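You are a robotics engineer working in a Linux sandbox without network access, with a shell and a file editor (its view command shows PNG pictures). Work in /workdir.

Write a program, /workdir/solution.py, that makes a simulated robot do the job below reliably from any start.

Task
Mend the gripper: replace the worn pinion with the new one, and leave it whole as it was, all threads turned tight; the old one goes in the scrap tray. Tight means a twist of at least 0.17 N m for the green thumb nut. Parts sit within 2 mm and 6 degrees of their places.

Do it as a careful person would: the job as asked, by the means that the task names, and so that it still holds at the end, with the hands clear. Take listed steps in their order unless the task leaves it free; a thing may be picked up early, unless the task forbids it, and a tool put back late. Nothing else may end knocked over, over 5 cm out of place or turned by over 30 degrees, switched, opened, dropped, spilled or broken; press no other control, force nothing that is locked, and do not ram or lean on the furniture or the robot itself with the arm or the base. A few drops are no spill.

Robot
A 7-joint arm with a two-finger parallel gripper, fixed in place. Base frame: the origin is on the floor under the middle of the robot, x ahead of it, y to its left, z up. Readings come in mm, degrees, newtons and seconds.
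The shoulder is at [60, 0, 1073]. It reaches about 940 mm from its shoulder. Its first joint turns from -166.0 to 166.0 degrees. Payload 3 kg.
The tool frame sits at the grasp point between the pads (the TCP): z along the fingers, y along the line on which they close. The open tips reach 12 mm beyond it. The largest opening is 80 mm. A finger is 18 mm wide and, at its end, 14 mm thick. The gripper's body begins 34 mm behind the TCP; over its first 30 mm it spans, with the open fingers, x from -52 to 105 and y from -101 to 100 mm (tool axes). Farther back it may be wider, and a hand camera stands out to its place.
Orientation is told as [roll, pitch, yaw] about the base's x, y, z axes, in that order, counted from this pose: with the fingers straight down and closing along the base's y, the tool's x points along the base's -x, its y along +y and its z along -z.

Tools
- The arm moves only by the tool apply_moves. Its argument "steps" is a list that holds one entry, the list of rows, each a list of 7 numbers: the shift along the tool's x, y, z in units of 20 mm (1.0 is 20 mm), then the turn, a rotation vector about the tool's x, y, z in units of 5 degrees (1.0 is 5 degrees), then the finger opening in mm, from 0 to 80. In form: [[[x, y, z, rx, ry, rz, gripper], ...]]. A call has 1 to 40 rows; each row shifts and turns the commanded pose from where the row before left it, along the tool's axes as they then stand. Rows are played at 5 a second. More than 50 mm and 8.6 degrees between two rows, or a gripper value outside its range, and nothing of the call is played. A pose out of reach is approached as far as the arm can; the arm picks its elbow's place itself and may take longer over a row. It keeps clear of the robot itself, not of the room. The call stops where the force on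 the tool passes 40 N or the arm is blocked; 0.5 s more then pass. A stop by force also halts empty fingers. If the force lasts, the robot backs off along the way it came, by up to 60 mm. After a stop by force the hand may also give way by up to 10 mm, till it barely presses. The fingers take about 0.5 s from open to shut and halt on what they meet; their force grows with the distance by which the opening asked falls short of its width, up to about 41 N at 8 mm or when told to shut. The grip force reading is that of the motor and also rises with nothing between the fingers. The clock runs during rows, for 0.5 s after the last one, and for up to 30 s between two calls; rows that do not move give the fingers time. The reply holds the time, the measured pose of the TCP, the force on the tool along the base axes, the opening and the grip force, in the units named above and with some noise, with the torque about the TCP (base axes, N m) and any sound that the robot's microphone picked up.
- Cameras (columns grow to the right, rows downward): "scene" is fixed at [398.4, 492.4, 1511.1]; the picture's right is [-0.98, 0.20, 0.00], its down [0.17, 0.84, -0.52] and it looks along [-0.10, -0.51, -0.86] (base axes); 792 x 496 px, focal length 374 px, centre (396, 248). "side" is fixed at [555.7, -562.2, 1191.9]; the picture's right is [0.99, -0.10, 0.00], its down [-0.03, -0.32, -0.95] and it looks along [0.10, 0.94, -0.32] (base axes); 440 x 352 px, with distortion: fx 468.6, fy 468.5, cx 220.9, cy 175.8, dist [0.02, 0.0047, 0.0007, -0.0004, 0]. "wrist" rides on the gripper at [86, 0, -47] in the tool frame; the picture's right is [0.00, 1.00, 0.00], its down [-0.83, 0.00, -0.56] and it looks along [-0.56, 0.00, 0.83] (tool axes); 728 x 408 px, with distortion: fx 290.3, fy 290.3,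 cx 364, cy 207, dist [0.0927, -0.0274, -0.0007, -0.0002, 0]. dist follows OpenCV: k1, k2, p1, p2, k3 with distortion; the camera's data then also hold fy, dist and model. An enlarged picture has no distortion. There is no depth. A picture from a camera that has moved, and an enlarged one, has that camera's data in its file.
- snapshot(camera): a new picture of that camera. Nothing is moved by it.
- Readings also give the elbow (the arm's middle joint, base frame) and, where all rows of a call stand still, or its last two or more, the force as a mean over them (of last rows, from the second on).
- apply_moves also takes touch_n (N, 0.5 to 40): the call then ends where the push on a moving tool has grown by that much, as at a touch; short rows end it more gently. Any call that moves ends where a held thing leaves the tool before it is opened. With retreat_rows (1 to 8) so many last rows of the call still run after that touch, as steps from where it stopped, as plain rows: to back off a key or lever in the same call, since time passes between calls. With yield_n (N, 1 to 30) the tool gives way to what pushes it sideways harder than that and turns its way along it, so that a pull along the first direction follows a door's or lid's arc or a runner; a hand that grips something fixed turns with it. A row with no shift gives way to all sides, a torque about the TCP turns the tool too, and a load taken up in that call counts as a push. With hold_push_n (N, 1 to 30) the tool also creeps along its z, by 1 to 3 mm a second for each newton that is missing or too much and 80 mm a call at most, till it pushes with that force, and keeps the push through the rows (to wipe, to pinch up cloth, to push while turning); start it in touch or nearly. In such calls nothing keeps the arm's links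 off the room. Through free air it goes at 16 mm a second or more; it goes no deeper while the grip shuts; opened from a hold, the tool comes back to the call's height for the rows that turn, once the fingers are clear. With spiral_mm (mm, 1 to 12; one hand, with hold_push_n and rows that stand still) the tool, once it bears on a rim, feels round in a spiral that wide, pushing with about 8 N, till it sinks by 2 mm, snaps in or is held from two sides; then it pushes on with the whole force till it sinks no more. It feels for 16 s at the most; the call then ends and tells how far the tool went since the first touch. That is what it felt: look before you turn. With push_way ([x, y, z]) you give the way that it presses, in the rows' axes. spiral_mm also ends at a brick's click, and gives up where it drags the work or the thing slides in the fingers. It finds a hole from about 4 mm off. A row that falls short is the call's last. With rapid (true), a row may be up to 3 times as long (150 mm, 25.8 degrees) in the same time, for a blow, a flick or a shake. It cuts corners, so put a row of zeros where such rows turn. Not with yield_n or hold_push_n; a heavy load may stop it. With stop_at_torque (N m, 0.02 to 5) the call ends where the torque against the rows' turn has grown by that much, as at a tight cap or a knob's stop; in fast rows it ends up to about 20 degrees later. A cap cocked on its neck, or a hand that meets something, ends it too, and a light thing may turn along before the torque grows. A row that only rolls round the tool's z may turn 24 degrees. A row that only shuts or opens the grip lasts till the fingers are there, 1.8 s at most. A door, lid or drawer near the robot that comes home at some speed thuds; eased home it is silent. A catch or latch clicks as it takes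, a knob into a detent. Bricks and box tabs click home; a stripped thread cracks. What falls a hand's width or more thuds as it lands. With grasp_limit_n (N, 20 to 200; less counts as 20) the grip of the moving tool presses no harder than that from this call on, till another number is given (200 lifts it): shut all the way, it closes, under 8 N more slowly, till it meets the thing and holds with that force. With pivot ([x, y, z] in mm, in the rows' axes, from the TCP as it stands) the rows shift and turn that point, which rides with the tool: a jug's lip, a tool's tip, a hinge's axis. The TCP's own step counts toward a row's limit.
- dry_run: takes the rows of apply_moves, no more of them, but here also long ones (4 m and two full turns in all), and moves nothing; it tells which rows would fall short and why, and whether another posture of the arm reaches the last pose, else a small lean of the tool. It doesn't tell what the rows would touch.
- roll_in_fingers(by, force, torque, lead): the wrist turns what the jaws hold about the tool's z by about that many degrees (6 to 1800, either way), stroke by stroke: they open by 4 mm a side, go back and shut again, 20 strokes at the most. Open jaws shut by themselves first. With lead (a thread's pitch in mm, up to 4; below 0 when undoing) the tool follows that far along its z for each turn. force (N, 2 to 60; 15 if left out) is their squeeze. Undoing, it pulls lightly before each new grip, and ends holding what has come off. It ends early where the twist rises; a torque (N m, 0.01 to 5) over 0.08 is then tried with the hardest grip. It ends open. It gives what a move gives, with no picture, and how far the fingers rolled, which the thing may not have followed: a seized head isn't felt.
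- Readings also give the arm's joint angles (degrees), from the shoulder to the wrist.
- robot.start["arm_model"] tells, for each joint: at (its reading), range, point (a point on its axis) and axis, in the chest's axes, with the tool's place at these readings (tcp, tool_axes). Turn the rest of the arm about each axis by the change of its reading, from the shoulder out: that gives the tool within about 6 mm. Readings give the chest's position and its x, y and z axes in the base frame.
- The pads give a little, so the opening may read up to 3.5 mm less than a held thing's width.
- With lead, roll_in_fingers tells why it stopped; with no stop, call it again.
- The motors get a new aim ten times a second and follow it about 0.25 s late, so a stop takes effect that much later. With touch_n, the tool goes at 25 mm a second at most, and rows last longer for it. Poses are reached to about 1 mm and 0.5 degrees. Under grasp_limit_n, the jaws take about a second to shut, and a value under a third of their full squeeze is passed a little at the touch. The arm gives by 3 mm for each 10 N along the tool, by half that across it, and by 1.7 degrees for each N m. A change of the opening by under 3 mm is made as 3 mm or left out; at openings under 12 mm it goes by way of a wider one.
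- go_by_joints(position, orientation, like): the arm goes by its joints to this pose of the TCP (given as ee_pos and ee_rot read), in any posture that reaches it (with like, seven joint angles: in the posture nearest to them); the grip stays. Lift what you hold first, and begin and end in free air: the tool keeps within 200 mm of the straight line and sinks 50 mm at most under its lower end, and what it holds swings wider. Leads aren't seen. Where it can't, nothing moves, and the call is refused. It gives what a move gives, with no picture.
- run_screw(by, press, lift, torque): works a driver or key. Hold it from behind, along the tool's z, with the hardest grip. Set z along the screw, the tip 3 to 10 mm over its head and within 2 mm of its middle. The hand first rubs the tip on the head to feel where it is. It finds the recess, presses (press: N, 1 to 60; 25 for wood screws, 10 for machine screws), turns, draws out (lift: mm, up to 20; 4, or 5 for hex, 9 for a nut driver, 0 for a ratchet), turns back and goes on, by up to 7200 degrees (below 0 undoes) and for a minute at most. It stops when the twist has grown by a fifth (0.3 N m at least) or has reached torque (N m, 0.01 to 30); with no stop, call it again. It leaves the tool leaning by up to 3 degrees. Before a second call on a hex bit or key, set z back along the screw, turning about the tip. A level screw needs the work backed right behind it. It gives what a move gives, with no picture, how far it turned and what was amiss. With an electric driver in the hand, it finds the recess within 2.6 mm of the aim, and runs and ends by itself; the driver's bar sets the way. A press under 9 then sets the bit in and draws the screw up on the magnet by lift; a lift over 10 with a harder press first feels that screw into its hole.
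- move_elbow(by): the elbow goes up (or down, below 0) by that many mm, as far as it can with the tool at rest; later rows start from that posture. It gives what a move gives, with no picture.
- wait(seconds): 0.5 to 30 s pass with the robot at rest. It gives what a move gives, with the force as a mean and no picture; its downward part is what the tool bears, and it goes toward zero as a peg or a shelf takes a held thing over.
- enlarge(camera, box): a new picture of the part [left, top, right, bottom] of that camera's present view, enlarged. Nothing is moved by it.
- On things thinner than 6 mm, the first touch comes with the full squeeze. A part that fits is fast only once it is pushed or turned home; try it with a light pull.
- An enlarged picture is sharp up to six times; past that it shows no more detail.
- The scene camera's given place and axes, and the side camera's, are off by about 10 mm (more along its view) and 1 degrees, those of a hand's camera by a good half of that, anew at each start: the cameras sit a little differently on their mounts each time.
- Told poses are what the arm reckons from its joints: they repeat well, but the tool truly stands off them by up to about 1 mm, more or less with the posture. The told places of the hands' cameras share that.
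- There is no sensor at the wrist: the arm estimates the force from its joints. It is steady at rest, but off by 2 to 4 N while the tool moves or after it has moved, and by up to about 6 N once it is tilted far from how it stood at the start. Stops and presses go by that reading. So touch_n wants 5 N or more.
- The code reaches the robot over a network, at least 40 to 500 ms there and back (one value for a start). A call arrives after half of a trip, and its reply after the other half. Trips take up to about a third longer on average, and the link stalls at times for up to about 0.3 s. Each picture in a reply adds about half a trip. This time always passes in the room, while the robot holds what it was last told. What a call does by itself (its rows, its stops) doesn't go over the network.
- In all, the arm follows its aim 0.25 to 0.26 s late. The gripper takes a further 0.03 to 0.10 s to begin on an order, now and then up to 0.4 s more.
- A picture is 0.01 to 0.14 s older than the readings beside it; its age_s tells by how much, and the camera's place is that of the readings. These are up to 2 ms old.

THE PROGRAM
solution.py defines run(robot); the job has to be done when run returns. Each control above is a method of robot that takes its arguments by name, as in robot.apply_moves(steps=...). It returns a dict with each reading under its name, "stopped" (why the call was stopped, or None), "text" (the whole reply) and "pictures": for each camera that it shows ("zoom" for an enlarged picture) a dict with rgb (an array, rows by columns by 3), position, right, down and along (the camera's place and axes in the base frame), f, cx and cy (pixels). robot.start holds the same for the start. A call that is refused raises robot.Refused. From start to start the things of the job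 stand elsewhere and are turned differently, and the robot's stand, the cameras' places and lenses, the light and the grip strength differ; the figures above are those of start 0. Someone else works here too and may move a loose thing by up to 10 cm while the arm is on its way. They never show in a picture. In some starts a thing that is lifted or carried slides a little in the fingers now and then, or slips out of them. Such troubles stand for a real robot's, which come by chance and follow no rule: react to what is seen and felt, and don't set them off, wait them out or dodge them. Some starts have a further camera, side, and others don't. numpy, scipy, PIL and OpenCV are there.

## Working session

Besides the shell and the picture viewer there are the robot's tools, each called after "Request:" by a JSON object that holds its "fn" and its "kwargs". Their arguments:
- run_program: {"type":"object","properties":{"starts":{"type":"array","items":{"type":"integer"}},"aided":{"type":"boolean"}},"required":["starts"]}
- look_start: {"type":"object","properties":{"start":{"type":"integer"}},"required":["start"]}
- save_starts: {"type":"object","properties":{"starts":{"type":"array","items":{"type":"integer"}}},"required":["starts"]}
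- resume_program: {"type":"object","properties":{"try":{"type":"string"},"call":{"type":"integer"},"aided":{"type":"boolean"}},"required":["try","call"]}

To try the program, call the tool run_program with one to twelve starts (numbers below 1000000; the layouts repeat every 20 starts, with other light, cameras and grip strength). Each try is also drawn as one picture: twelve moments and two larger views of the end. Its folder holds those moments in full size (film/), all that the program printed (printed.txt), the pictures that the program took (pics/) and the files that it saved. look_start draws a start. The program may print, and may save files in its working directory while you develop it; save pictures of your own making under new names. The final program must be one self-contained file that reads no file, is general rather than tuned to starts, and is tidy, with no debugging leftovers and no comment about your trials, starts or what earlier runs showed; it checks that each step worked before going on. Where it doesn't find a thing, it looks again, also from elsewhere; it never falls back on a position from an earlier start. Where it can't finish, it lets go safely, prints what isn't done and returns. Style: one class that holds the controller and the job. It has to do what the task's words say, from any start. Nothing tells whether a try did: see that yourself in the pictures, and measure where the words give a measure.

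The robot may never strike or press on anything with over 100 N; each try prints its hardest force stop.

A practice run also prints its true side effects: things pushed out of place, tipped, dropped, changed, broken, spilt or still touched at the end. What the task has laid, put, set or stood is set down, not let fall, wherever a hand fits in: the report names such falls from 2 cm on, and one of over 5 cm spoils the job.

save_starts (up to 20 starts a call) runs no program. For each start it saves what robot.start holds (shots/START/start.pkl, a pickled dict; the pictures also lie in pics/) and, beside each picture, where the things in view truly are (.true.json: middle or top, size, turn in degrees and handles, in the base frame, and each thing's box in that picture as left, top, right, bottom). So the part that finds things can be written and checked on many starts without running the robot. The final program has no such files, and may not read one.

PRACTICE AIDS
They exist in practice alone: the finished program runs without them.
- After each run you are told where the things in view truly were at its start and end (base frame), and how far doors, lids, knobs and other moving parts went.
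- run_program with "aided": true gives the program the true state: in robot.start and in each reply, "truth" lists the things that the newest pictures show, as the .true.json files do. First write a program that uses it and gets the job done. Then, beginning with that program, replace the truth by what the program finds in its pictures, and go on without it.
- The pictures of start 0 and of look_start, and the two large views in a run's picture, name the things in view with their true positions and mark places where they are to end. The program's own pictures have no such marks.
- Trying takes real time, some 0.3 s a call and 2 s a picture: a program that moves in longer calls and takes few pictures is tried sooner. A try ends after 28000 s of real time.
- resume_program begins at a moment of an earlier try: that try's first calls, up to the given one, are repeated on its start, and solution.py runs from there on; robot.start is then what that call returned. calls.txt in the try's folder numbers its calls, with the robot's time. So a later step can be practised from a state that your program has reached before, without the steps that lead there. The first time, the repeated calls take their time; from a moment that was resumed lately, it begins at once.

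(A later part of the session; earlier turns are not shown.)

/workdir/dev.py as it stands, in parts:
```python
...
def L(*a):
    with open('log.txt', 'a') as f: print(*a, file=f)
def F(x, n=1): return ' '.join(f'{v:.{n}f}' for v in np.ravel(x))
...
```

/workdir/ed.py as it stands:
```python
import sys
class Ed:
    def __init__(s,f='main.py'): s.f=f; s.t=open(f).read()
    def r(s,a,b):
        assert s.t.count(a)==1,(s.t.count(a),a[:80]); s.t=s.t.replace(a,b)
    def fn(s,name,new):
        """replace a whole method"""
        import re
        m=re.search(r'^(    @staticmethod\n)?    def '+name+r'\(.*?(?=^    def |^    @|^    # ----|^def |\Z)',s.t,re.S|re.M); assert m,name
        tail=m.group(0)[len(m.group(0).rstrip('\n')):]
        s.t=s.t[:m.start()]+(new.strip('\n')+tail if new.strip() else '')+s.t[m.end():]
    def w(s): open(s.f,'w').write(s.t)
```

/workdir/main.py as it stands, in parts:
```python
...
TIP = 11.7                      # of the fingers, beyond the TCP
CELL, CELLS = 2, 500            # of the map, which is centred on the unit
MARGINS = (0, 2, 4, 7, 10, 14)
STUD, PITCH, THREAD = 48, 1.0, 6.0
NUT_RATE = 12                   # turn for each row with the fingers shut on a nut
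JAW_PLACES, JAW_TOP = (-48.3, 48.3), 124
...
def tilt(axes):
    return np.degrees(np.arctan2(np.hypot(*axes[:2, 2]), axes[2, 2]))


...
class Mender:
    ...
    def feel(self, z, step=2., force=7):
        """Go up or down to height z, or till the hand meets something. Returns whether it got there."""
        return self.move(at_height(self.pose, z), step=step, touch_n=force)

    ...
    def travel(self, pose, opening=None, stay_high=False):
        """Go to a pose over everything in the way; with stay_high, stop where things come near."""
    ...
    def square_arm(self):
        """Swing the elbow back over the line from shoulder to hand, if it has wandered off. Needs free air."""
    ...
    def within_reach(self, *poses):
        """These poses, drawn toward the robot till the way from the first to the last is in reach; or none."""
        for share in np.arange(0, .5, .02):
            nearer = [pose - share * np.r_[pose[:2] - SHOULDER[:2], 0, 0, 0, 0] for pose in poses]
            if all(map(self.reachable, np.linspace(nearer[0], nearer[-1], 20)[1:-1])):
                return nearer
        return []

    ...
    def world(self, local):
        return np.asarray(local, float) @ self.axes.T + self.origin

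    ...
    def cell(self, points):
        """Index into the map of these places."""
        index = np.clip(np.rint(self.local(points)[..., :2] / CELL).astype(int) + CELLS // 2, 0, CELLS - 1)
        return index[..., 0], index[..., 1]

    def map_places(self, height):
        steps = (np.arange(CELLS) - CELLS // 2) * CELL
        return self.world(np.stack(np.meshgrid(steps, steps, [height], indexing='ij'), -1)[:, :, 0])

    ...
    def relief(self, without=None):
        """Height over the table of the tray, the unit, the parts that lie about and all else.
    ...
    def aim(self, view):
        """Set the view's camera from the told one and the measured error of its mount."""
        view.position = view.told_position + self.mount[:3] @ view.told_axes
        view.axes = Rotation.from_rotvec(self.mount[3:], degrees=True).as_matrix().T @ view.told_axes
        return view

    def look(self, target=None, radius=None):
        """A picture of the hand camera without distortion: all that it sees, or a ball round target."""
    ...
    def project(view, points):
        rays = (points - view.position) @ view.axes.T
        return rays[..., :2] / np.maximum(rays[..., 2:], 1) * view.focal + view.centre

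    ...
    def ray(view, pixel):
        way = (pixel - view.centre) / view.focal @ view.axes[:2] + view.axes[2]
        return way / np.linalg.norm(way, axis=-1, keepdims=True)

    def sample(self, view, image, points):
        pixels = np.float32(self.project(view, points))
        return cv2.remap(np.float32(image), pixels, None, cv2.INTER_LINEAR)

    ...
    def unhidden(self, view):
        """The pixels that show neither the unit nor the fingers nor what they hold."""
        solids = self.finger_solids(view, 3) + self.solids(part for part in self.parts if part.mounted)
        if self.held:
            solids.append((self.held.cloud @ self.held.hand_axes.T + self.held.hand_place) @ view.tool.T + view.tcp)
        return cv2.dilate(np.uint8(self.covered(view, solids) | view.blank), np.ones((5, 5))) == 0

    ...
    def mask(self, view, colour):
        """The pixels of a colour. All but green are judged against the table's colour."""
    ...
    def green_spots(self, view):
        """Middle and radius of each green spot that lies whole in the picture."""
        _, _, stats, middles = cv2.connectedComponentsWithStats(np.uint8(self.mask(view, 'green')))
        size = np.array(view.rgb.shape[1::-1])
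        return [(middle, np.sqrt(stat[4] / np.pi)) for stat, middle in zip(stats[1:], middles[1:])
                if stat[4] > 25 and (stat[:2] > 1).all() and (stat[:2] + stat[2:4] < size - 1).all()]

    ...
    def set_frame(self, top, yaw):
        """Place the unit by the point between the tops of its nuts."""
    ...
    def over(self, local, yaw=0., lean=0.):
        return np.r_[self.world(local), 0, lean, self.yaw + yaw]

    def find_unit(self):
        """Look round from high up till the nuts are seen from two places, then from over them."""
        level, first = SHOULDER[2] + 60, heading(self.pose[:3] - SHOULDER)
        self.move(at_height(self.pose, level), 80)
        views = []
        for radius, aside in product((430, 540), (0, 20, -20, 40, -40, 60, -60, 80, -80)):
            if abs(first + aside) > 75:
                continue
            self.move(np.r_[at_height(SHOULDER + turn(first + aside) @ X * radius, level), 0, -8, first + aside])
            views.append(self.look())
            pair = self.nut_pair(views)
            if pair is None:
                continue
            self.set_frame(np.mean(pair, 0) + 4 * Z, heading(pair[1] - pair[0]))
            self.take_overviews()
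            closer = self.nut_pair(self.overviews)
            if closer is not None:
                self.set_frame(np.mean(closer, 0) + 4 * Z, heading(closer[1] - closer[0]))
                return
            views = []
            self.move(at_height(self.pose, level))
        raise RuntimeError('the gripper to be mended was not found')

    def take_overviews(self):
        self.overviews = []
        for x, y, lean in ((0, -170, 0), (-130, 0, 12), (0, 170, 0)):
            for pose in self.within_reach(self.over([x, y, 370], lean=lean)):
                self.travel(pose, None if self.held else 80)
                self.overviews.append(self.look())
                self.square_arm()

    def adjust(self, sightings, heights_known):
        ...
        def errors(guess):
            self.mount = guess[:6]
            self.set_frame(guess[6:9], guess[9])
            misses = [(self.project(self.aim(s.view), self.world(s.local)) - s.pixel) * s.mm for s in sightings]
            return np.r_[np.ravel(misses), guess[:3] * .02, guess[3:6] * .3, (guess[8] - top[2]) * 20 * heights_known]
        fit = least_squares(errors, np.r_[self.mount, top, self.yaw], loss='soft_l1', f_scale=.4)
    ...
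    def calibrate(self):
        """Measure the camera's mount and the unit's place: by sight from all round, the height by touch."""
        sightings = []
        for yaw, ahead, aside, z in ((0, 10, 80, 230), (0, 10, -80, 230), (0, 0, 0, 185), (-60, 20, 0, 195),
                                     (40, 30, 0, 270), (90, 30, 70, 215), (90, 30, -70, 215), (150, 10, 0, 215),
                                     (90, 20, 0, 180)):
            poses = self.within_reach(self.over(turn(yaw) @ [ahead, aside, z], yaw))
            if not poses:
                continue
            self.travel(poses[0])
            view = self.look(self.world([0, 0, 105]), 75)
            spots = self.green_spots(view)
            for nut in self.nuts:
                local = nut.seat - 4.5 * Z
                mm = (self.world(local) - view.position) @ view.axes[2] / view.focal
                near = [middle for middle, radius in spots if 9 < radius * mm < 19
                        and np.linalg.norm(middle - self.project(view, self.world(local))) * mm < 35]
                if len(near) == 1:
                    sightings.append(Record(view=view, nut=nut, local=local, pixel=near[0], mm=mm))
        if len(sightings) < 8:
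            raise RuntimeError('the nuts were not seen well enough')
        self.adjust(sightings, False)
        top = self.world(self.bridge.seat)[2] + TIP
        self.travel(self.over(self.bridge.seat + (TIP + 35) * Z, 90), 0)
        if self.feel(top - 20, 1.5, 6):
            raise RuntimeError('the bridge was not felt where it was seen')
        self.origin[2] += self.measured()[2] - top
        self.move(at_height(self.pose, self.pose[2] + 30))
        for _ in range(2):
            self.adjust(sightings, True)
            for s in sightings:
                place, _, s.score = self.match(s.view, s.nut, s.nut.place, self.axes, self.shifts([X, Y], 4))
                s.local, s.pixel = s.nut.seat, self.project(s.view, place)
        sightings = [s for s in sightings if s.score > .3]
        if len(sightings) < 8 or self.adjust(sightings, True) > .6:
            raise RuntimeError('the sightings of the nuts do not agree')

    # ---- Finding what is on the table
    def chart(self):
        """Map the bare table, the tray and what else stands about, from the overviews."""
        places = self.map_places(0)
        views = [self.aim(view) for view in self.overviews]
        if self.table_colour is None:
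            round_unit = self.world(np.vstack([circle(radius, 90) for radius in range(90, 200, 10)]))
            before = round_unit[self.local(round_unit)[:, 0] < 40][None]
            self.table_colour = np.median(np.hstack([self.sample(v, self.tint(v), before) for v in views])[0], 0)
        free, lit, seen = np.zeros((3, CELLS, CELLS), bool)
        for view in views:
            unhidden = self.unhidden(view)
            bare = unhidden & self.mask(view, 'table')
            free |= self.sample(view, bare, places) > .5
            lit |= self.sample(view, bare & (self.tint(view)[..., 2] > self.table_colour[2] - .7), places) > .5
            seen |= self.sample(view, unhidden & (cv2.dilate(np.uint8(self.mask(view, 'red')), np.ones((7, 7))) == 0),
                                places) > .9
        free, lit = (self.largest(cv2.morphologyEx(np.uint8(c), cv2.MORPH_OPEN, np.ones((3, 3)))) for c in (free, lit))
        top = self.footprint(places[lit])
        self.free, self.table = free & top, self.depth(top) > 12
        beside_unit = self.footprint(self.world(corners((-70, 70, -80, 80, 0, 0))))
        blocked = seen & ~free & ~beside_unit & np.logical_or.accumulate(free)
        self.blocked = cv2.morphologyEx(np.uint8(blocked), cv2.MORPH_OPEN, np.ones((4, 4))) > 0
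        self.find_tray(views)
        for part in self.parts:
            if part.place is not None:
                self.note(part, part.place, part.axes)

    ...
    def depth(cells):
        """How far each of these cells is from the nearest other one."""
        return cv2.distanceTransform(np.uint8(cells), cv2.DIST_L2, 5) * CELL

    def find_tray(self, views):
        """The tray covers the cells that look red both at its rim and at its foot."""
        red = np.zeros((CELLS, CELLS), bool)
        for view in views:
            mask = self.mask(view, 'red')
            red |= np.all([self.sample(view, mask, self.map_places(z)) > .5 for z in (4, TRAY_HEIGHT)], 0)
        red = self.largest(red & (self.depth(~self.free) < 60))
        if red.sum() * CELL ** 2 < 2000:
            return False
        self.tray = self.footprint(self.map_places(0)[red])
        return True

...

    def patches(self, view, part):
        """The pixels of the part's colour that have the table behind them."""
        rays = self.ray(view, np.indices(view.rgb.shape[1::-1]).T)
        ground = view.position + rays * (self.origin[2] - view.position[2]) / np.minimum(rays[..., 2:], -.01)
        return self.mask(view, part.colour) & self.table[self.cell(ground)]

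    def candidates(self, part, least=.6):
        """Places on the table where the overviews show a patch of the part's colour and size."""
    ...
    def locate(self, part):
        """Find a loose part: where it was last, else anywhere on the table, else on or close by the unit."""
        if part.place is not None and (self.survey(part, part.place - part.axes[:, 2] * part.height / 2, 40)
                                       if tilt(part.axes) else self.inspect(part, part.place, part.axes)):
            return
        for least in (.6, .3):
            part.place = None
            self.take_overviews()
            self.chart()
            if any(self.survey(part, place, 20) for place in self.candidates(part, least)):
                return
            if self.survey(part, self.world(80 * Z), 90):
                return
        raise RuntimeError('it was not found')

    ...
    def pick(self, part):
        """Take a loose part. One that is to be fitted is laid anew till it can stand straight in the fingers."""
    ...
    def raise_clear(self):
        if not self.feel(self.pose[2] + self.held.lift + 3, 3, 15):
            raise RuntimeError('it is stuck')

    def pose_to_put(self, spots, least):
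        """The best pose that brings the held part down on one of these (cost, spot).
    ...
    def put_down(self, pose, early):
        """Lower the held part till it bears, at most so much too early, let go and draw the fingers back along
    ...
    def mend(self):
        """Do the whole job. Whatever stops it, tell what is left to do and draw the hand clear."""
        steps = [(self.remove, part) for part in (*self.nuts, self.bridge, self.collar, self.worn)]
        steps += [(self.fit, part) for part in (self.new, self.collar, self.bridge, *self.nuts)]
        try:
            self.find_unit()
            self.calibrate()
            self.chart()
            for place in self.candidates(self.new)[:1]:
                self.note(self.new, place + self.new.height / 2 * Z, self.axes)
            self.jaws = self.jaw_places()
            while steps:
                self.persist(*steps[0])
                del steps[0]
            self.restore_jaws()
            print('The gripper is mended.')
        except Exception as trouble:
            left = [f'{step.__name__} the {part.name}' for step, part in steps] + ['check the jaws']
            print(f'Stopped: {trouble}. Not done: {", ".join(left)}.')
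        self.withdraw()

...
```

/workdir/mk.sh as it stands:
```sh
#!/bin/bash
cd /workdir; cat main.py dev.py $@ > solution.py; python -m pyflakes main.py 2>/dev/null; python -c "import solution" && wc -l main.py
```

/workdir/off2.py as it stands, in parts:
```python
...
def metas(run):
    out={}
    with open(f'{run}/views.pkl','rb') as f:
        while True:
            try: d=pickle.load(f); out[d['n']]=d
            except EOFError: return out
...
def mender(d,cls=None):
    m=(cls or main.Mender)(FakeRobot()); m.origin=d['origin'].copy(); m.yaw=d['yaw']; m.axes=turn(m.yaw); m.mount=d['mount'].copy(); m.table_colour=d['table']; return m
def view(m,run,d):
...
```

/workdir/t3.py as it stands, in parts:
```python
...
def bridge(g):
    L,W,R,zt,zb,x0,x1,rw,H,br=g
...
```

```bash
cd /workdir; for f in x3.py x5.py x6.py off2.py t27.py t28.py; do echo "#### $f"; cat $f; done | cut -c1-240; grep -n "snapshot" runs/045_start4013/calls.txt | tr '\n' ';'
```

```text
#### x3.py


# practice only: let parts fall over the unit, to have states to recover from
def prepare(m):
    rng = np.random.default_rng(int(abs(m.pose[:3].sum() * 977 + m.lens['rgb'].sum())) % 2 ** 31)
    names = [p.name for p in (*m.nuts, m.bridge, m.collar, m.worn)]
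    order = [(n, 'off') for n in names] + [(n, 'on') for n in ('new pinion', 'collar', 'bridge', 'near nut', 'far nut')]
    plan = [c for c in order if rng.random() < .45]; L('PLAN', plan)
    play = m.play
    def dropping(poses, opening, **options):
        key = m.held and (m.held.name, 'on' if (m.held.name, 'seen') in plan else 'off')
        if m.held and not options and key in plan and len(poses) > 2:
            a, b = m.local(m.pose[:3]), m.local(poses[-1][:3])
            way = [t for t in np.linspace(0, 1, 50) if abs((a + t * (b - a))[0]) < 65 and abs((a + t * (b - a))[1]) < 70 and (a + t * (b - a))[2] > 100]
            if way and (np.linalg.norm((b - a)[:2]) > 30 or rng.random() < .25):
                plan.remove(key); t = rng.choice(way); end = poses[-1]; at = m.pose + t * (end - m.pose)
                m.move(at); L('DROP', key, F(m.local(at[:3])))
                on = (end - at) * min(1, 12 / (np.linalg.norm((end - at)[:3]) + 1e-6), 6 / (np.linalg.norm((end - at)[3:]) + 1e-6))
                play([at + on, at + 2 * on], m.held.span + 6); m.grip(0)
        return play(poses, opening, **options)
    m.play = dropping
    fit = m.fit
    def fitting(part):
        if (part.name, 'seen') not in plan: plan.append((part.name, 'seen'))
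        return fit(part)
    fitting.__name__ = 'fit'; m.fit = fitting
#### x5.py

# practice only: how a jaw follows a deep pinch
def prepare(m):
    def trial(tag, plan):
        for side, d, z in plan:
            before = m.jaw_places()
            aim = m.jaws[side] + d * (2 * side - 1)
            try:
                m.reach_in(m.over([0, aim, z]), 24 + 2 * abs(aim - before[side])); m.grip(0); w = m.reply['grip_width']; m.grip(24)
            except RuntimeError as x: L('PINCH trouble', x); m.free_hand(); continue
            after = m.jaw_places()
            L('PINCH', tag, 'z', z, 'side', side, 'aim out', d, 'before', F((before - m.jaws) * [-1, 1]), 'after', F((after - m.jaws) * [-1, 1]), 'w', w)
    def mend():
        m.find_unit(); m.calibrate(); m.chart()
        for place in m.candidates(m.new)[:1]: m.note(m.new, place + m.new.height / 2 * Z, m.axes)
        m.jaws = m.jaw_places()
        trial('whole', [(0, 0, 98), (1, -3, 98), (1, 0, 98)])
        for part in (*m.nuts, m.bridge, m.collar, m.worn): m.persist(m.remove, part)
        trial('open', [(s, d, z) for z in (98, 110) for s, d in ((0, 0), (0, -4), (0, 0), (0, 4), (0, 0), (1, 0), (1, -2), (1, 0), (1, 2), (1, 0))])
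        m.withdraw()
    m.mend = mend
#### x6.py

# practice only: lay the bridge on its side, to practise righting it
def prepare(m):
    rng = np.random.default_rng(int(abs(m.pose[:3].sum() * 977 + m.lens['rgb'].sum())) % 2 ** 31)
    def mend():
        m.find_unit(); m.calibrate(); m.chart()
        for place in m.candidates(m.new)[:1]: m.note(m.new, place + m.new.height / 2 * Z, m.axes)
        for part in m.nuts: m.persist(m.remove, part)
        m.lift_off(m.bridge)
        for k in range(3):
            room = m.depth(m.free & ~m.tray & (m.relief() == 0))[::8, ::8] - 62
            places = m.map_places(0)[::8, ::8][room > 20]; body = m.body(m.opening); options = []
            for spot in places[rng.permutation(len(places))[:40]]:
                if np.linalg.norm(spot - m.origin) > 260: continue
                for yaw in m.yaws(spot):
                    pose = np.r_[0, 0, 0, 0, 64, yaw]
                    foot = (body @ tool_axes(pose)[2]).min()
                    options.append(Record(cost=rng.random(), pose=pose + np.r_[spot - foot * Z, 0, 0, 0], body=body))
            best = m.best_option(options, m.heights(), 14)
            L('TIP', k); m.put_down(best.pose, 8)
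            try: m.pick(m.bridge); m.raise_clear(); L('RIGHTED')
            except RuntimeError as x: L('TROUBLE', x); break
        m.withdraw()
    m.mend = mend
#### off2.py
import pickle,numpy as np,cv2,glob,importlib,sys
import main
from main import *
def metas(run):
    out={}
    with open(f'{run}/views.pkl','rb') as f:
        while True:
            try: d=pickle.load(f); out[d['n']]=d
            except EOFError: return out
class FakeRobot:
    def __init__(s):
        s.start=pickle.load(open('shots/0/start.pkl','rb'))
def mender(d,cls=None):
    m=(cls or main.Mender)(FakeRobot()); m.origin=d['origin'].copy(); m.yaw=d['yaw']; m.axes=turn(m.yaw); m.mount=d['mount'].copy(); m.table_colour=d['table']; return m
def view(m,run,d):
    v=Record(**d); v.rgb=cv2.imread(f"{run}/v{d['n']:03d}.jpg")[...,::-1].copy(); v.blank=np.zeros(v.rgb.shape[:2],bool); v.held=None; v.heldname=d['held']; return m.aim(v)
def true_part(v,word,near=None):
    c=[t for t in v.truth if 'centre' in t and word in t['name']]
    return c[0] if near is None else min(c,key=lambda t:np.linalg.norm(t['centre']-near))
def draw(m,v,pts,scale=2,gam=.5,col=(255,0,255),im=None):
    if im is None: im=cv2.resize((255*(v.rgb[...,::-1]/255.)**gam).astype(np.uint8),None,fx=scale,fy=scale,interpolation=cv2.INTER_CUBIC)
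    for q in m.project(v,pts): cv2.circle(im,np.int32(((q+.5)*scale-.5)*4).tolist(),4,col,-1,cv2.LINE_AA,2)
    return im
#### t27.py
import glob,re,sys
# outcome of laying a part down with a small remaining tilt
for f in sorted(glob.glob(sys.argv[1]+'/log.txt')):
    t=open(f).read().split('\n'); o=[]
    for i,l in enumerate(t):
        g=re.match(r'\s+PUT (.*?) \[.*?\] \[\S+ (\S+) \S+\] tilt (\d+)',l)
        if g and abs(float(g[2]))>1 and int(g[3])<int(sys.argv[2]):
            nx=[re.search(r'err\[.*?\] tilt(\d+)',x) for x in t[i+1:i+60] if re.search(r'(SHAPE|match inspect)',x)]
            nx=[x for x in nx if x]
            if nx: o.append(f"{g[1].split()[-1][:3]} l{float(g[2]):.0f} t{g[3]}>{nx[0][1]}")
    if o: print(f[5:-8].replace('start',''),'; '.join(o)[:150])
#### t28.py
from t8 import *
import importlib.util
def load(p):
    s=importlib.util.spec_from_file_location('o',p); o=importlib.util.module_from_spec(s); s.loader.exec_module(o); return o
old=load('old/main_v10.py')
def run(c,cls):
    m=c.m; m.__class__=cls; it=iter(c.views+[None]*5); m.look_down=lambda *a,**k:next(it); m.inspect=lambda *a:False; got=[]; m.note=lambda p,a,b:got.append((a,b))
    sc=[]; m.likeness=lambda *a:(sc.append(cls.likeness(m,*a)),sc[-1])[1]
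    t=time.time(); ok=m.survey(c.part,c.views[0].target,20 if np.linalg.norm((c.views[0].target-c.middle)[:2])<30 else 40)
    if not ok: return f'not found {max(sc+[0]):.2f} n{len(sc)}'
    place,axes=got[0]; ce=place-axes[:,2]*c.part.height/2; T=truth(c,ce)
    return f"t{tilt(axes):3.0f} e{np.linalg.norm(ce-T['centre']):4.1f} s{max(sc):.2f} n{len(sc)}"
if __name__=='__main__':
  k=int(sys.argv[1]); seen=set(); i=0; cnt={}
  for pat in sys.argv[2:]:
    for c in cases(pat):
      if (c.run,c.n) in seen: continue
      seen.add((c.run,c.n)); T=truth(c,c.middle)
      if T is None or np.linalg.norm(T['centre']-c.middle)>(60 if c.part.name=='bridge' else 20) or np.linalg.norm((c.views[0].target-c.middle)[:2])>60: continue
      key=(c.run,c.part.name,round(T['tilt']/20)); cnt[key]=cnt.get(key,0)+1
      if cnt[key]>1+(c.run=='runs/039_start3013'): continue
      i+=1
      if i%2!=k: continue
      print(c.run[5:].replace('start',''),c.n,c.part.name.split()[-1],'true',T['tilt'],'z',round(T['centre'][2]-720),'|','-','|',run(c,main.Mender),flush=True)
3:3 2.9 s snapshot;5:5 4.9 s snapshot;7:7 7.6 s snapshot;9:9 10.9 s snapshot;11:11 14.1 s snapshot;13:13 16.5 s snapshot;15:15 19.0 s snapshot;188:188 409.1 s snapshot;190:190 411.5 s snapshot;192:192 413.8 s snapshot;239:239 510.2 s snapshot;241:241 512.6 s snapshot;243:243 515.1 s snapshot;276:276 573.8 s snapshot;278:278 576.3 s snapshot;280:280 578.7 s snapshot;292:292 602.4 s snapshot;294:294 604.9 s snapshot;296:296 607.2 s snapshot;314:314 638.0 s snapshot;316:316 640.4 s snapshot;318:318 643.0 s snapshot;330:330 666.5 s snapshot;332:332 668.9 s snapshot;334:334 671.4 s snapshot;352:352 701.4 s snapshot;354:354 703.8 s snapshot;356:356 706.2 s snapshot;368:368 729.2 s snapshot;370:370 731.6 s snapshot;372:372 734.0 s snapshot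;
```

```bash
cd /workdir; ls runs/045_start4013/pics | grep png | tr '\n' ' '; python3 - <<'E'
import cv2,glob,numpy as np,json
fs=sorted(glob.glob('runs/045_start4013/pics/*_wrist.png'))
sel=fs[8:14]
print(sel)
ims=[cv2.imread(f) for f in sel]
cv2.imwrite('v.png',np.vstack([np.hstack(ims[i:i+2]) for i in (0,2,4)]))
E
```

```text
000_scene.png 000_side.png 000_wrist.png 003_wrist.png 005_wrist.png 008_wrist.png 010_wrist.png 013_wrist.png 015_wrist.png 017_wrist.png 020_zoom.png 022_zoom.png 024_zoom.png 027_zoom.png 029_zoom.png 032_zoom.png 034_zoom.png 036_zoom.png 039_zoom.png 046_zoom.png 090_zoom.png 138_zoom.png 154_zoom.png 171_zoom.png 185_zoom.png 194_zoom.png 196_zoom.png 199_zoom.png 216_zoom.png 218_zoom.png 220_zoom.png 222_wrist.png 224_wrist.png 226_wrist.png 228_zoom.png 232_zoom.png 235_zoom.png 238_zoom.png 240_zoom.png 243_zoom.png 247_zoom.png 252_zoom.png 260_zoom.png 262_zoom.png 265_zoom.png 270_zoom.png 273_zoom.png 276_wrist.png 278_wrist.png 281_wrist.png 284_zoom.png 288_zoom.png 291_zoom.png 294_zoom.png 298_zoom.png 301_zoom.png 305_zoom.png 311_zoom.png 313_zoom.png 315_wrist.png 317_wrist.png 319_wrist.png 322_zoom.png 324_zoom.png 326_zoom.png 328_zoom.png 330_zoom.png 332_wrist.png 334_wrist.png 336_wrist.png 338_zoom.png 341_zoom.png 343_zoom.png 345_zoom.png 347_zoom.png 351_zoom.png 353_zoom.png 355_wrist.png 357_wrist.png 359_wrist.png 362_zoom.png 364_zoom.png 366_zoom.png 368_zoom.png 370_zoom.png 372_wrist.png 374_wrist.png 376_wrist.png 378_zoom.png 380_zoom.png 382_zoom.png 385_zoom.png 387_zoom.png 391_zoom.png 393_zoom.png 395_wrist.png 397_wrist.png 399_wrist.png 401_zoom.png 403_zoom.png 405_zoom.png 407_zoom.png 410_zoom.png 412_wrist.png 414_wrist.png 416_wrist.png 418_zoom.png 420_zoom.png 422_zoom.png 424_zoom.png 426_zoom.png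 ['runs/045_start4013/pics/222_wrist.png', 'runs/045_start4013/pics/224_wrist.png', 'runs/045_start4013/pics/226_wrist.png', 'runs/045_start4013/pics/276_wrist.png', 'runs/045_start4013/pics/278_wrist.png', 'runs/045_start4013/pics/281_wrist.png']
```

View /workdir/v.png

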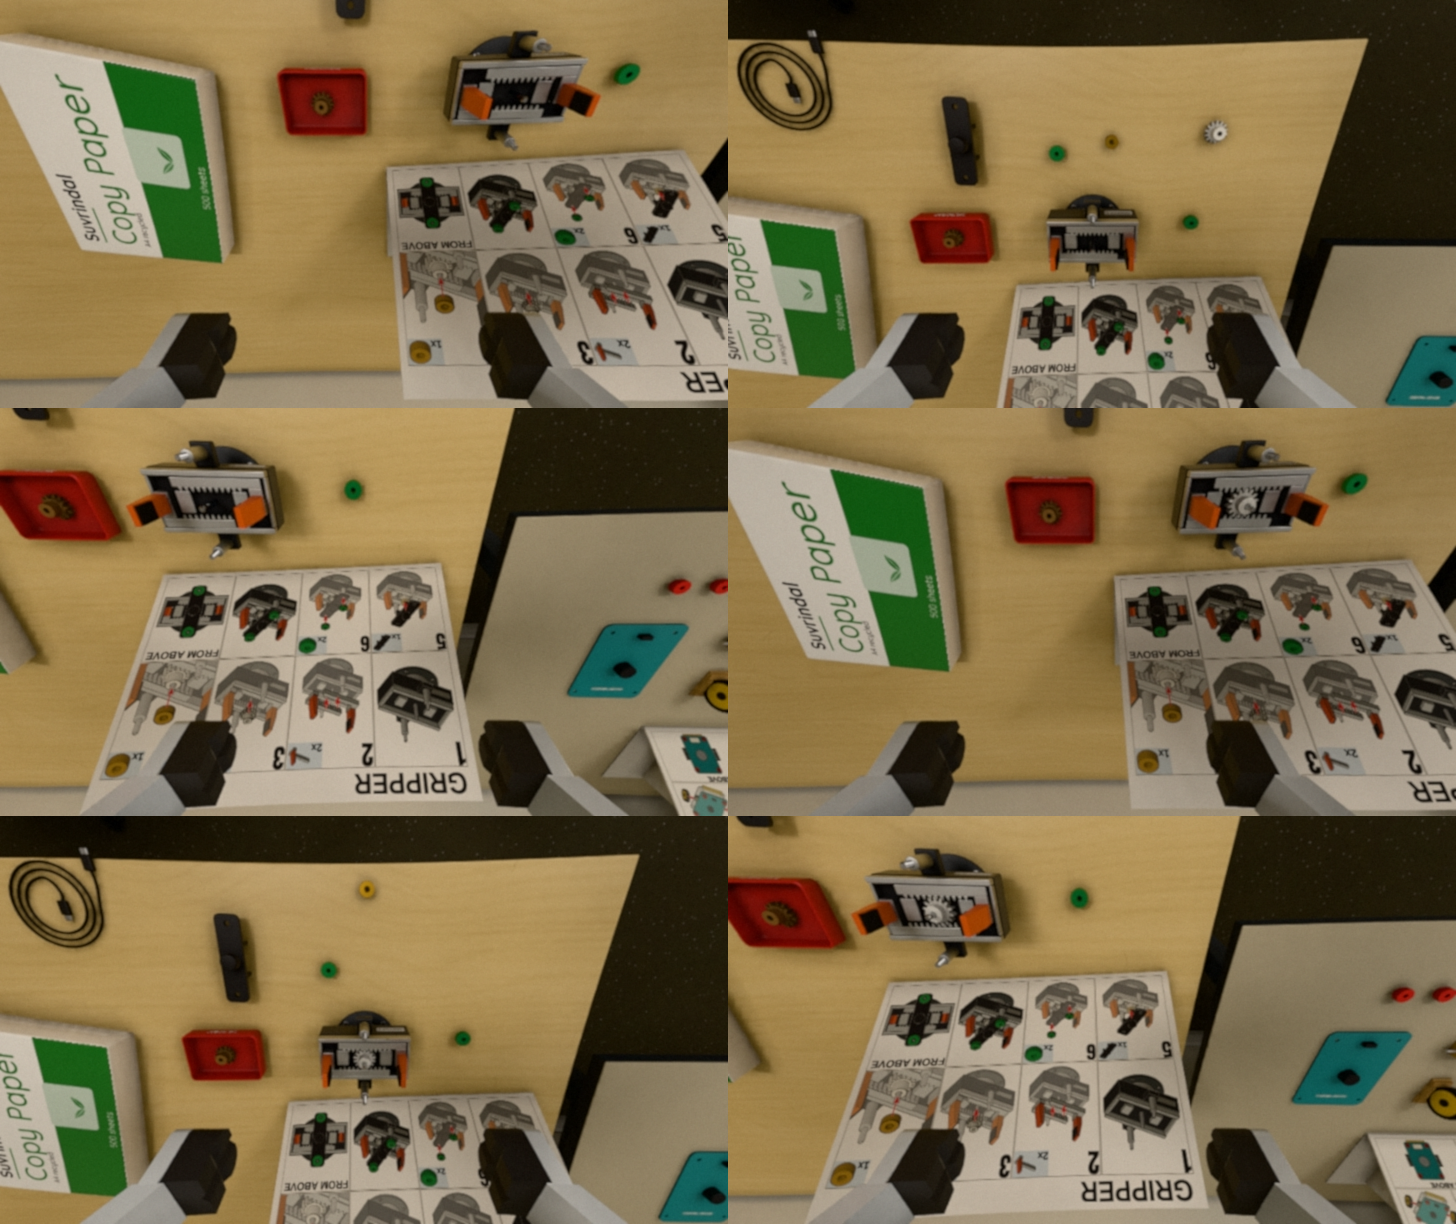

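```bash
cd /workdir; python3 - <<'E'
import cv2,glob,numpy as np,json
d='runs/045_start4013/pics/'
ims=[cv2.resize(cv2.imread(d+f+'.png'),(728,408)) for f in ('273_zoom','301_zoom','305_zoom','317_wrist')]
cv2.imwrite('v.png',np.vstack([np.hstack(ims[i:i+2]) for i in (0,2)]))
E
sed -n 232,275p runs/045_start4013/calls.txt | tr '\n' ';'
```

```text
232 502.9 s apply_moves;233 503.0 s enlarge;234 504.7 s apply_moves;235 505.9 s apply_moves;236 506.1 s enlarge;237 507.6 s apply_moves;238 510.1 s apply_moves;239 510.2 s snapshot;240 512.5 s apply_moves;241 512.6 s snapshot;242 515.0 s apply_moves;243 515.1 s snapshot;244 520.0 s apply_moves;245 521.0 s apply_moves;246 521.1 s enlarge;247 522.6 s apply_moves;248 525.4 s apply_moves;249 526.5 s apply_moves;250 526.6 s enlarge;251 528.0 s apply_moves;252 530.7 s apply_moves;253 530.8 s enlarge;254 534.9 s apply_moves;255 535.9 s apply_moves;256 536.0 s enlarge;257 537.5 s apply_moves;258 540.1 s apply_moves;259 541.1 s apply_moves;260 541.3 s enlarge;261 551.6 s apply_moves;262 551.7 s enlarge;263 554.0 s apply_moves;264 555.7 s apply_moves;265 557.3 s apply_moves;266 557.5 s enlarge;267 558.6 s apply_moves;268 560.5 s apply_moves;269 561.5 s apply_moves;270 563.6 s apply_moves;271 568.7 s apply_moves;272 568.9 s enlarge;273 570.9 s apply_moves;274 571.0 s enlarge;275 573.7 s apply_moves;
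```

View /workdir/v.png

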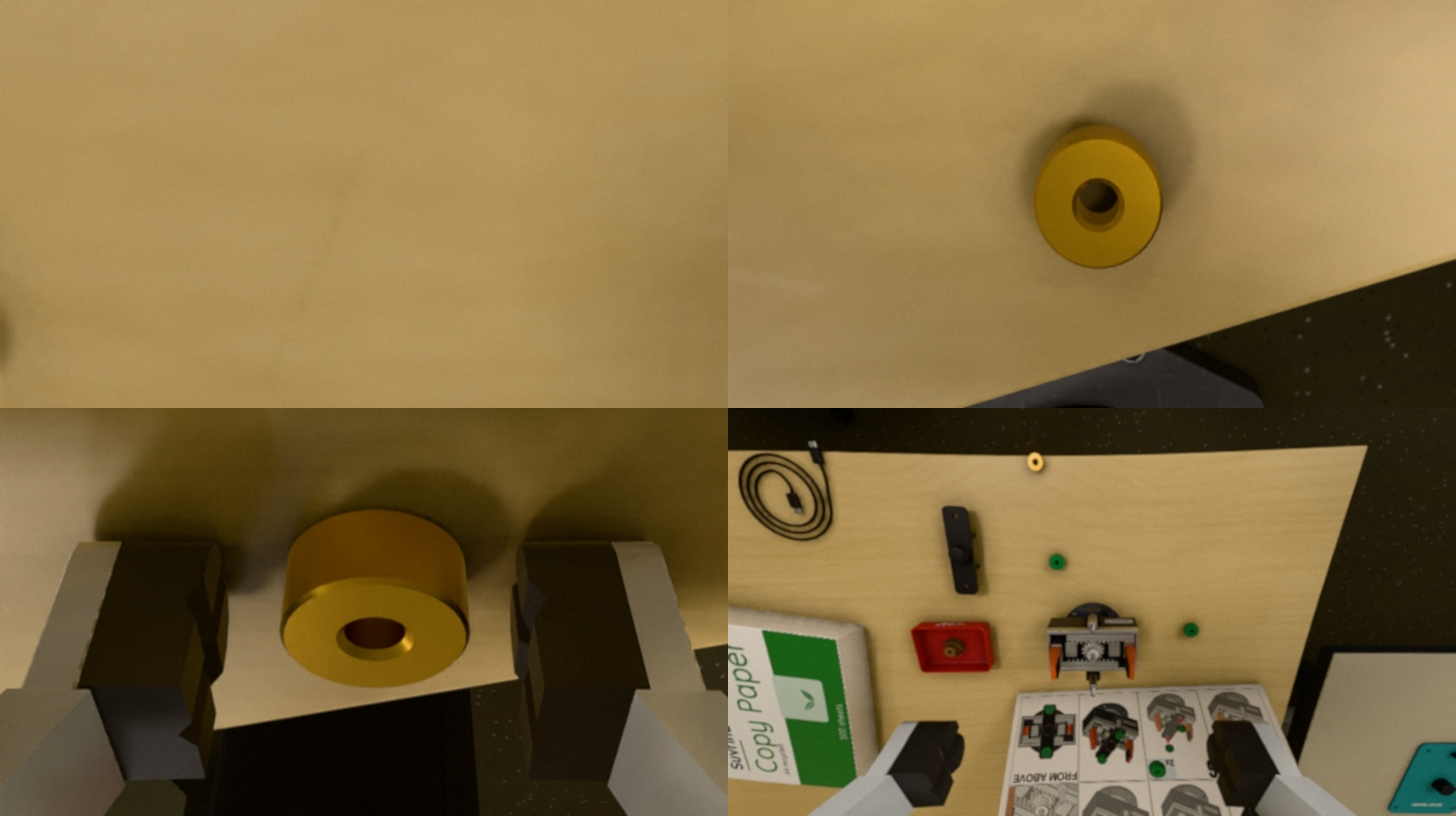

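```bash
cd /workdir; cat > t30.py <<'E'
from off2 import *
import sys
from multiprocessing import Pool
def one(run):
    try: M=metas(run)
    except Exception: return None
    ds=[d for d in M.values() if d['tag'].startswith('calibrate')]
    later=[d for d in M.values() if d['n']>ds[-1]['n']] if ds else []
    if len(ds)<8 or not later: return None
    out=[]
    for prior in (.02,.05,.1):
        m=mender(ds[0]); m.set_frame(m.origin+109*Z,m.yaw); S=[]
        for d in ds:
            v=view(m,run,d); spots=m.green_spots(v)
            for nut in m.nuts:
                local=nut.seat-4.5*Z; mm=(m.world(local)-v.position)@v.axes[2]/v.focal
                near=[c for c,r in spots if 9<r*mm<19 and np.linalg.norm(c-m.project(v,m.world(local)))*mm<35]
                if len(near)==1: S.append(Record(view=v,nut=nut,local=local,pixel=near[0],mm=mm))
        def adjust(known):
            top=m.world(109*Z)
            def errors(g):
                m.mount=g[:6]; m.set_frame(g[6:9],g[9])
                return np.r_[np.ravel([(m.project(m.aim(s.view),m.world(s.local))-s.pixel)*s.mm for s in S]),g[:3]*prior,g[3:6]*.3,(g[8]-top[2])*20*known]
            errors(least_squares(errors,np.r_[m.mount,top,m.yaw],loss='soft_l1',f_scale=.4).x)
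        adjust(False); z=m.origin[2]-720
        m.origin[2]=later[0]['origin'][2]; adjust(True)
        out.append(np.r_[z,m.mount,m.origin[:2]])
    return np.array(out)
if __name__=='__main__':
    R=np.array([r for r in Pool(4).map(one,sorted(glob.glob('runs/03[3-9]_start*'))) if r is not None]); np.set_printoptions(precision=3,suppress=True,linewidth=200)
    print(len(R),'z sd',R[:,:,0].std(0),'max',abs(R[:,:,0]).max(0))
    for k in (1,2): print('change',abs(R[:,k,1:]-R[:,0,1:]).max(0))
E
nproc; timeout 550 python t30.py
```

```text
2
55 z sd [7.164 5.431 5.657] max [17.093 15.654 16.551]
change [0.022 0.029 0.009 0.01  0.006 0.001 0.002 0.001]
change [0.072 0.091 0.027 0.03  0.02  0.002 0.006 0.005]
```

```bash
cd /workdir; python3 - <<'E'
from ed import Ed
e=Ed()
e.r("guess[:3] * .02, guess[3:6] * .3","guess[:3] * .05, guess[3:6] * .3")
e.r('''        """Measure the camera's mount and the unit's place: by sight from all round, the height by touch."""
''','''        """Measure the camera's mount and the unit's place: by sight from all round, the height by touch.

        Returns whether all of that agrees.
        """
''')
e.r("""            raise RuntimeError('the nuts were not seen well enough')
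""","""            return False
""")
e.r("""        self.travel(self.over(self.bridge.seat + (TIP + 35) * Z, 90), 0)
        if self.feel(top - 20, 1.5, 6):
            raise RuntimeError('the bridge was not felt where it was seen')
""","""        self.travel(self.over(self.bridge.seat + (TIP + 40) * Z, 90), 0)
        if self.feel(top - 40, 1.5, 6):
            return False
""")
e.r("""        if len(sightings) < 8 or self.adjust(sightings, True) > .6:
            raise RuntimeError('the sightings of the nuts do not agree')
""","""        return len(sightings) >= 8 and self.adjust(sightings, True) < .6
""")
e.r("""            self.calibrate()
            self.chart()
""","""            if not any(self.calibrate() for _ in range(3)):
                raise RuntimeError('the place of the gripper could not be measured')
            self.chart()
""")
e.fn('take_overviews','''    def take_overviews(self, count=3):
        self.overviews = []
        for x, y, lean in OVERVIEWS[:count]:
            for pose in self.within_reach(self.over([x, y, 370], lean=lean)):
                self.travel(pose, None if self.held else 80)
                self.overviews.append(self.look())
                self.square_arm()
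''')
e.r("""MARGINS = (0, 2, 4, 7, 10, 14)
""","""MARGINS = (0, 2, 4, 7, 10, 14)
OVERVIEWS = ((0, -170, 0), (-130, 0, 12), (0, 170, 0), (-130, 170, 22), (-130, -170, 22))   # x, y and lean
""")
e.r("""        for least in (.6, .3):
            part.place = None
            self.take_overviews()
""","""        for count, least in ((3, .6), (5, .3)):
            part.place = None
            self.take_overviews(count)
""")
e.r("self.free, self.table = free & top, self.depth(top) > 12","self.free, self.table = free & top, top")
e.fn('patches','''    def patches(self, view, part):
        """The pixels of the part's colour that have the table or its edge behind them. The floor may look black."""
        rays = self.ray(view, np.indices(view.rgb.shape[1::-1]).T)
        ground = view.position + rays * (self.origin[2] - view.position[2]) / np.minimum(rays[..., 2:], -.01)
        behind = self.depth(self.table) > 12 if part.colour == 'black' else self.depth(~self.table) < 25
        return self.mask(view, part.colour) & behind[self.cell(ground)]
''')
e.w()
E
cat > x8.py <<'E'


# practice only: lay parts at the table's edge and forget where they are
def prepare(m):
    rng = np.random.default_rng(int(abs(m.pose[:3].sum() * 977 + m.lens['rgb'].sum())) % 2 ** 31)
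    lay = m.lay_aside; done = set()
    def at_edge():
        part = m.held
        if part.name in done or tilt(part.hand_axes) < 179: return lay()
        done.add(part.name)
        want = rng.uniform(32, 45) if part is m.bridge else rng.uniform(7, 16)
        d = m.depth(m.table); places = m.map_places(0); loc = m.local(places)
        clear = m.depth(~((m.relief() > 0) & (d > 16)))
        ok = (abs(d - want) < 1.5) & (np.linalg.norm(loc, axis=-1) < 340) & (loc[..., 0] < 40) & (clear > part.radius + 35)
        seen = np.zeros(ok.shape, bool)
        for v in m.overviews: seen |= m.sample(v, m.unhidden(v), places) > .9
        ok &= m.depth(seen) > want + 20
        spots = places[ok]
        if not len(spots): L('NOEDGE'); return lay()
        spots = spots[rng.permutation(len(spots))[:12]]
        pose = m.pose_to_put([(0, s) for s in spots], 0)
        if pose is None: L('NOEDGE'); return lay()
        L('EDGE', part.name, F(m.local(pose[:3])), 'want', round(want))
        if not m.put_down(pose, 6): return lay()
        part.place = None
        m.take_overviews(); m.chart(); m.locate(part)
    m.lay_aside = at_edge
    fit = m.fit
    def fitting(part):
        if part is m.new and part.name not in done: m.pick(part); m.raise_clear(); at_edge()
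        return fit(part)
    fitting.__name__ = 'fit'; m.fit = fitting
E
./mk.sh x8.py; awk 'length>120' main.py
```

```text
1309 main.py
```

Request:
{"fn": "run_program", "kwargs": {"starts": [4013,5001,5002,5006,5008,5010], "aided": true}}

```text
start 4013: the program ran to its end; ended at 1356 s after 615 calls; force stops 1, the hardest at 40 N; side effects: none; picture: runs/047_start4013/film.png
truly, at the start (base frame, mm): gripper jaw middle [646.0, 362.0, 811.0], turned -45.0 degrees; gripper jaw middle [620.0, 366.0, 811.0], turned 135.0 degrees; pinion middle [536.0, 390.0, 731.0], turned -163.0 degrees; brass collar middle [633.0, 364.0, 804.0], turned -45.0 degrees; gripper bridge middle [633.0, 364.0, 810.0], turned -45.0 degrees; green thumb nut middle [599.0, 330.0, 822.0], turned -45.0 degrees; green thumb nut middle [667.0, 398.0, 822.0], turned -45.0 degrees; worn pinion middle [633.0, 364.0, 789.0], turned -45.0 degrees; scrap top [803.0, 223.0, 724.0], turned -45.0 degrees; USB cable connector middle [699.0, -53.0, 723.0], turned -135.0 degrees; USB cable connector middle [775.0, -46.0, 723.0], turned 45.0 degrees; USB cable middle [778.0, -56.0, 722.0]
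truly, at the end (base frame, mm): gripper jaw middle [646.0, 362.0, 811.0], turned -45.0 degrees; gripper jaw middle [620.0, 366.0, 811.0], turned 135.0 degrees; pinion middle [633.0, 364.0, 789.0], turned -45.0 degrees; brass collar middle [633.0, 364.0, 804.0], turned 63.0 degrees; gripper bridge middle [633.0, 364.0, 810.0], turned -45.0 degrees; green thumb nut middle [599.0, 330.0, 822.0], turned -155.0 degrees; green thumb nut middle [667.0, 398.0, 822.0], turned 135.0 degrees; worn pinion middle [807.0, 221.0, 735.0], turned -107.0 degrees; scrap top [803.0, 223.0, 724.0], turned -45.0 degrees; gripper leaflet middle [721.0, 566.0, 853.0], turned -42.0 degrees; scrap tray middle [803.0, 223.0, 734.0], turned -45.0 degrees
Trouble with the worn pinion: the hand met something.
The gripper is mended.
END calls 615 t 1356 cpu 371

start 5001: the program ran to its end; ended at 1310 s after 606 calls; force stops 0; side effects: none; picture: runs/047_start5001/film.png
truly, at the start (base frame, mm): gripper jaw middle [575.0, 221.0, 811.0], turned -45.0 degrees; gripper jaw middle [549.0, 225.0, 811.0], turned 135.0 degrees; pinion middle [436.0, 186.0, 731.0], turned 126.0 degrees; brass collar middle [562.0, 223.0, 804.0], turned -45.0 degrees; gripper bridge middle [562.0, 223.0, 810.0], turned -45.0 degrees; green thumb nut middle [528.0, 189.0, 822.0], turned -45.0 degrees; green thumb nut middle [596.0, 257.0, 822.0], turned -45.0 degrees; worn pinion middle [562.0, 223.0, 789.0], turned -45.0 degrees; scrap top [513.0, 98.0, 724.0], turned 95.0 degrees; scrap tray middle [513.0, 98.0, 734.0], turned 95.0 degrees; USB cable connector middle [629.0, -195.0, 723.0], turned -135.0 degrees
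truly, at the end (base frame, mm): gripper jaw middle [575.0, 221.0, 811.0], turned -45.0 degrees; gripper jaw middle [549.0, 225.0, 811.0], turned 135.0 degrees; pinion middle [562.0, 223.0, 789.0], turned -147.0 degrees; brass collar middle [562.0, 223.0, 804.0], turned -55.0 degrees; gripper bridge middle [562.0, 223.0, 810.0], turned -45.0 degrees; green thumb nut middle [528.0, 189.0, 822.0], turned 127.0 degrees; green thumb nut middle [596.0, 257.0, 822.0], turned -53.0 degrees; worn pinion middle [514.0, 88.0, 735.0], turned -126.0 degrees; scrap top [513.0, 98.0, 724.0], turned 95.0 degrees; scrap tray middle [513.0, 98.0, 734.0], turned 95.0 degrees; gripper leaflet middle [873.0, 372.0, 853.0], turned -54.0 degrees
The gripper is mended.
END calls 606 t 1310 cpu 552

start 5002: the program ran to its end; ended at 1520 s after 679 calls; force stops 0; side effects: none; picture: runs/047_start5002/film.png
truly, at the start (base frame, mm): gripper jaw middle [563.0, -251.0, 811.0], turned -90.0 degrees; gripper jaw middle [547.0, -229.0, 811.0], turned 90.0 degrees; pinion middle [648.0, -331.0, 731.0], turned -71.0 degrees; gripper bridge middle [555.0, -240.0, 810.0], turned -90.0 degrees; green thumb nut middle [507.0, -240.0, 822.0], turned -90.0 degrees; green thumb nut middle [603.0, -240.0, 822.0], turned -90.0 degrees; worn pinion middle [555.0, -240.0, 789.0], turned -90.0 degrees; scrap top [435.0, -198.0, 724.0], turned 36.0 degrees
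truly, at the end (base frame, mm): gripper jaw middle [563.0, -251.0, 811.0], turned -90.0 degrees; gripper jaw middle [547.0, -229.0, 811.0], turned 90.0 degrees; pinion middle [555.0, -240.0, 789.0], turned 116.0 degrees; gripper bridge middle [556.0, -240.0, 810.0], turned -90.0 degrees; green thumb nut middle [507.0, -240.0, 822.0], turned 149.0 degrees; green thumb nut middle [603.0, -240.0, 822.0], turned -154.0 degrees; worn pinion middle [433.0, -200.0, 735.0], turned -56.0 degrees; scrap top [435.0, -198.0, 724.0], turned 36.0 degrees; scrap tray middle [435.0, -198.0, 734.0], turned 36.0 degrees; gripper leaflet middle [875.0, -261.0, 853.0], turned -98.0 degrees
The gripper is mended.
END calls 679 t 1520 cpu 540

start 5006: the program ran to its end; ended at 1294 s after 602 calls; force stops 0; side effects: none; picture: runs/047_start5006/film.png
truly, at the start (base frame, mm): gripper jaw middle [575.0, 433.0, 811.0], turned -45.0 degrees; gripper jaw middle [549.0, 437.0, 811.0], turned 135.0 degrees; pinion middle [316.0, 413.0, 731.0], turned 52.0 degrees; brass collar middle [562.0, 435.0, 804.0], turned -45.0 degrees; gripper bridge middle [562.0, 435.0, 810.0], turned -45.0 degrees; green thumb nut middle [528.0, 401.0, 822.0], turned -45.0 degrees; green thumb nut middle [596.0, 469.0, 822.0], turned -45.0 degrees; worn pinion middle [562.0, 435.0, 789.0], turned -45.0 degrees; scrap top [666.0, 356.0, 724.0], turned 136.0 degrees; scrap tray middle [666.0, 356.0, 734.0], turned 136.0 degrees
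truly, at the end (base frame, mm): gripper jaw middle [575.0, 433.0, 811.0], turned -45.0 degrees; gripper jaw middle [549.0, 437.0, 811.0], turned 135.0 degrees; pinion middle [562.0, 435.0, 789.0], turned 160.0 degrees; brass collar middle [562.0, 435.0, 804.0], turned 64.0 degrees; gripper bridge middle [562.0, 435.0, 810.0], turned -45.0 degrees; green thumb nut middle [528.0, 401.0, 822.0], turned 172.0 degrees; green thumb nut middle [596.0, 469.0, 822.0], turned 159.0 degrees; worn pinion middle [665.0, 357.0, 735.0], turned 1.0 degrees; scrap top [666.0, 356.0, 724.0], turned 136.0 degrees; gripper leaflet middle [776.0, 481.0, 853.0], turned -45.0 degrees; scrap tray middle [666.0, 356.0, 734.0], turned 136.0 degrees
The gripper is mended.
END calls 602 t 1294 cpu 379

start 5008: the program ran to its end; ended at 1208 s after 571 calls; force stops 0; side effects: none; picture: runs/047_start5008/film.png
truly, at the start (base frame, mm): gripper jaw middle [611.0, 256.0, 811.0], turned -45.0 degrees; gripper jaw middle [584.0, 260.0, 811.0], turned 135.0 degrees; pinion middle [379.0, 297.0, 731.0], turned 8.0 degrees; gripper bridge middle [598.0, 258.0, 810.0], turned -45.0 degrees; green thumb nut middle [564.0, 224.0, 822.0], turned -45.0 degrees; green thumb nut middle [631.0, 292.0, 822.0], turned -45.0 degrees; worn pinion middle [598.0, 258.0, 789.0], turned -45.0 degrees; scrap top [521.0, 178.0, 727.0], turned -162.0 degrees; scrap tray middle [521.0, 177.0, 737.0], turned -162.0 degrees
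truly, at the end (base frame, mm): gripper jaw middle [611.0, 256.0, 811.0], turned -45.0 degrees; gripper jaw middle [584.0, 260.0, 811.0], turned 135.0 degrees; pinion middle [597.0, 258.0, 789.0], turned 85.0 degrees; gripper bridge middle [597.0, 258.0, 810.0], turned -45.0 degrees; green thumb nut middle [564.0, 224.0, 822.0], turned 137.0 degrees; green thumb nut middle [631.0, 292.0, 822.0], turned 148.0 degrees; worn pinion middle [508.0, 176.0, 738.0], turned -104.0 degrees; scrap top [521.0, 178.0, 727.0], turned -162.0 degrees; gripper leaflet middle [730.0, 460.0, 853.0], turned -25.0 degrees; scrap tray middle [521.0, 177.0, 737.0], turned -162.0 degrees
The gripper is mended.
END calls 571 t 1208 cpu 510

start 5010: the program ran to its end; ended at 1372 s after 668 calls; force stops 0; side effects: none; picture: runs/047_start5010/film.png
truly, at the start (base frame, mm): gripper jaw middle [681.0, 327.0, 811.0], turned -45.0 degrees; gripper jaw middle [655.0, 331.0, 811.0], turned 135.0 degrees; pinion middle [523.0, 354.0, 731.0], turned 58.0 degrees; gripper bridge middle [668.0, 329.0, 810.0], turned -45.0 degrees; green thumb nut middle [634.0, 295.0, 822.0], turned -45.0 degrees; green thumb nut middle [702.0, 363.0, 822.0], turned -45.0 degrees; worn pinion middle [668.0, 329.0, 789.0], turned -45.0 degrees; scrap top [653.0, 211.0, 724.0], turned -52.0 degrees
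truly, at the end (base frame, mm): gripper jaw middle [681.0, 327.0, 811.0], turned -45.0 degrees; gripper jaw middle [655.0, 331.0, 811.0], turned 135.0 degrees; pinion middle [668.0, 329.0, 789.0], turned 165.0 degrees; gripper bridge middle [668.0, 329.0, 810.0], turned -45.0 degrees; green thumb nut middle [634.0, 295.0, 822.0], turned 156.0 degrees; green thumb nut middle [702.0, 363.0, 822.0], turned 153.0 degrees; worn pinion middle [652.0, 216.0, 735.0], turned -112.0 degrees; scrap top [653.0, 211.0, 724.0], turned -52.0 degrees; scrap tray middle [653.0, 211.0, 734.0], turned -52.0 degrees; gripper leaflet middle [879.0, 494.0, 853.0], turned -28.0 degrees
Trouble with the near nut: it was not found.
The gripper is mended.
END calls 668 t 1372 cpu 366
```

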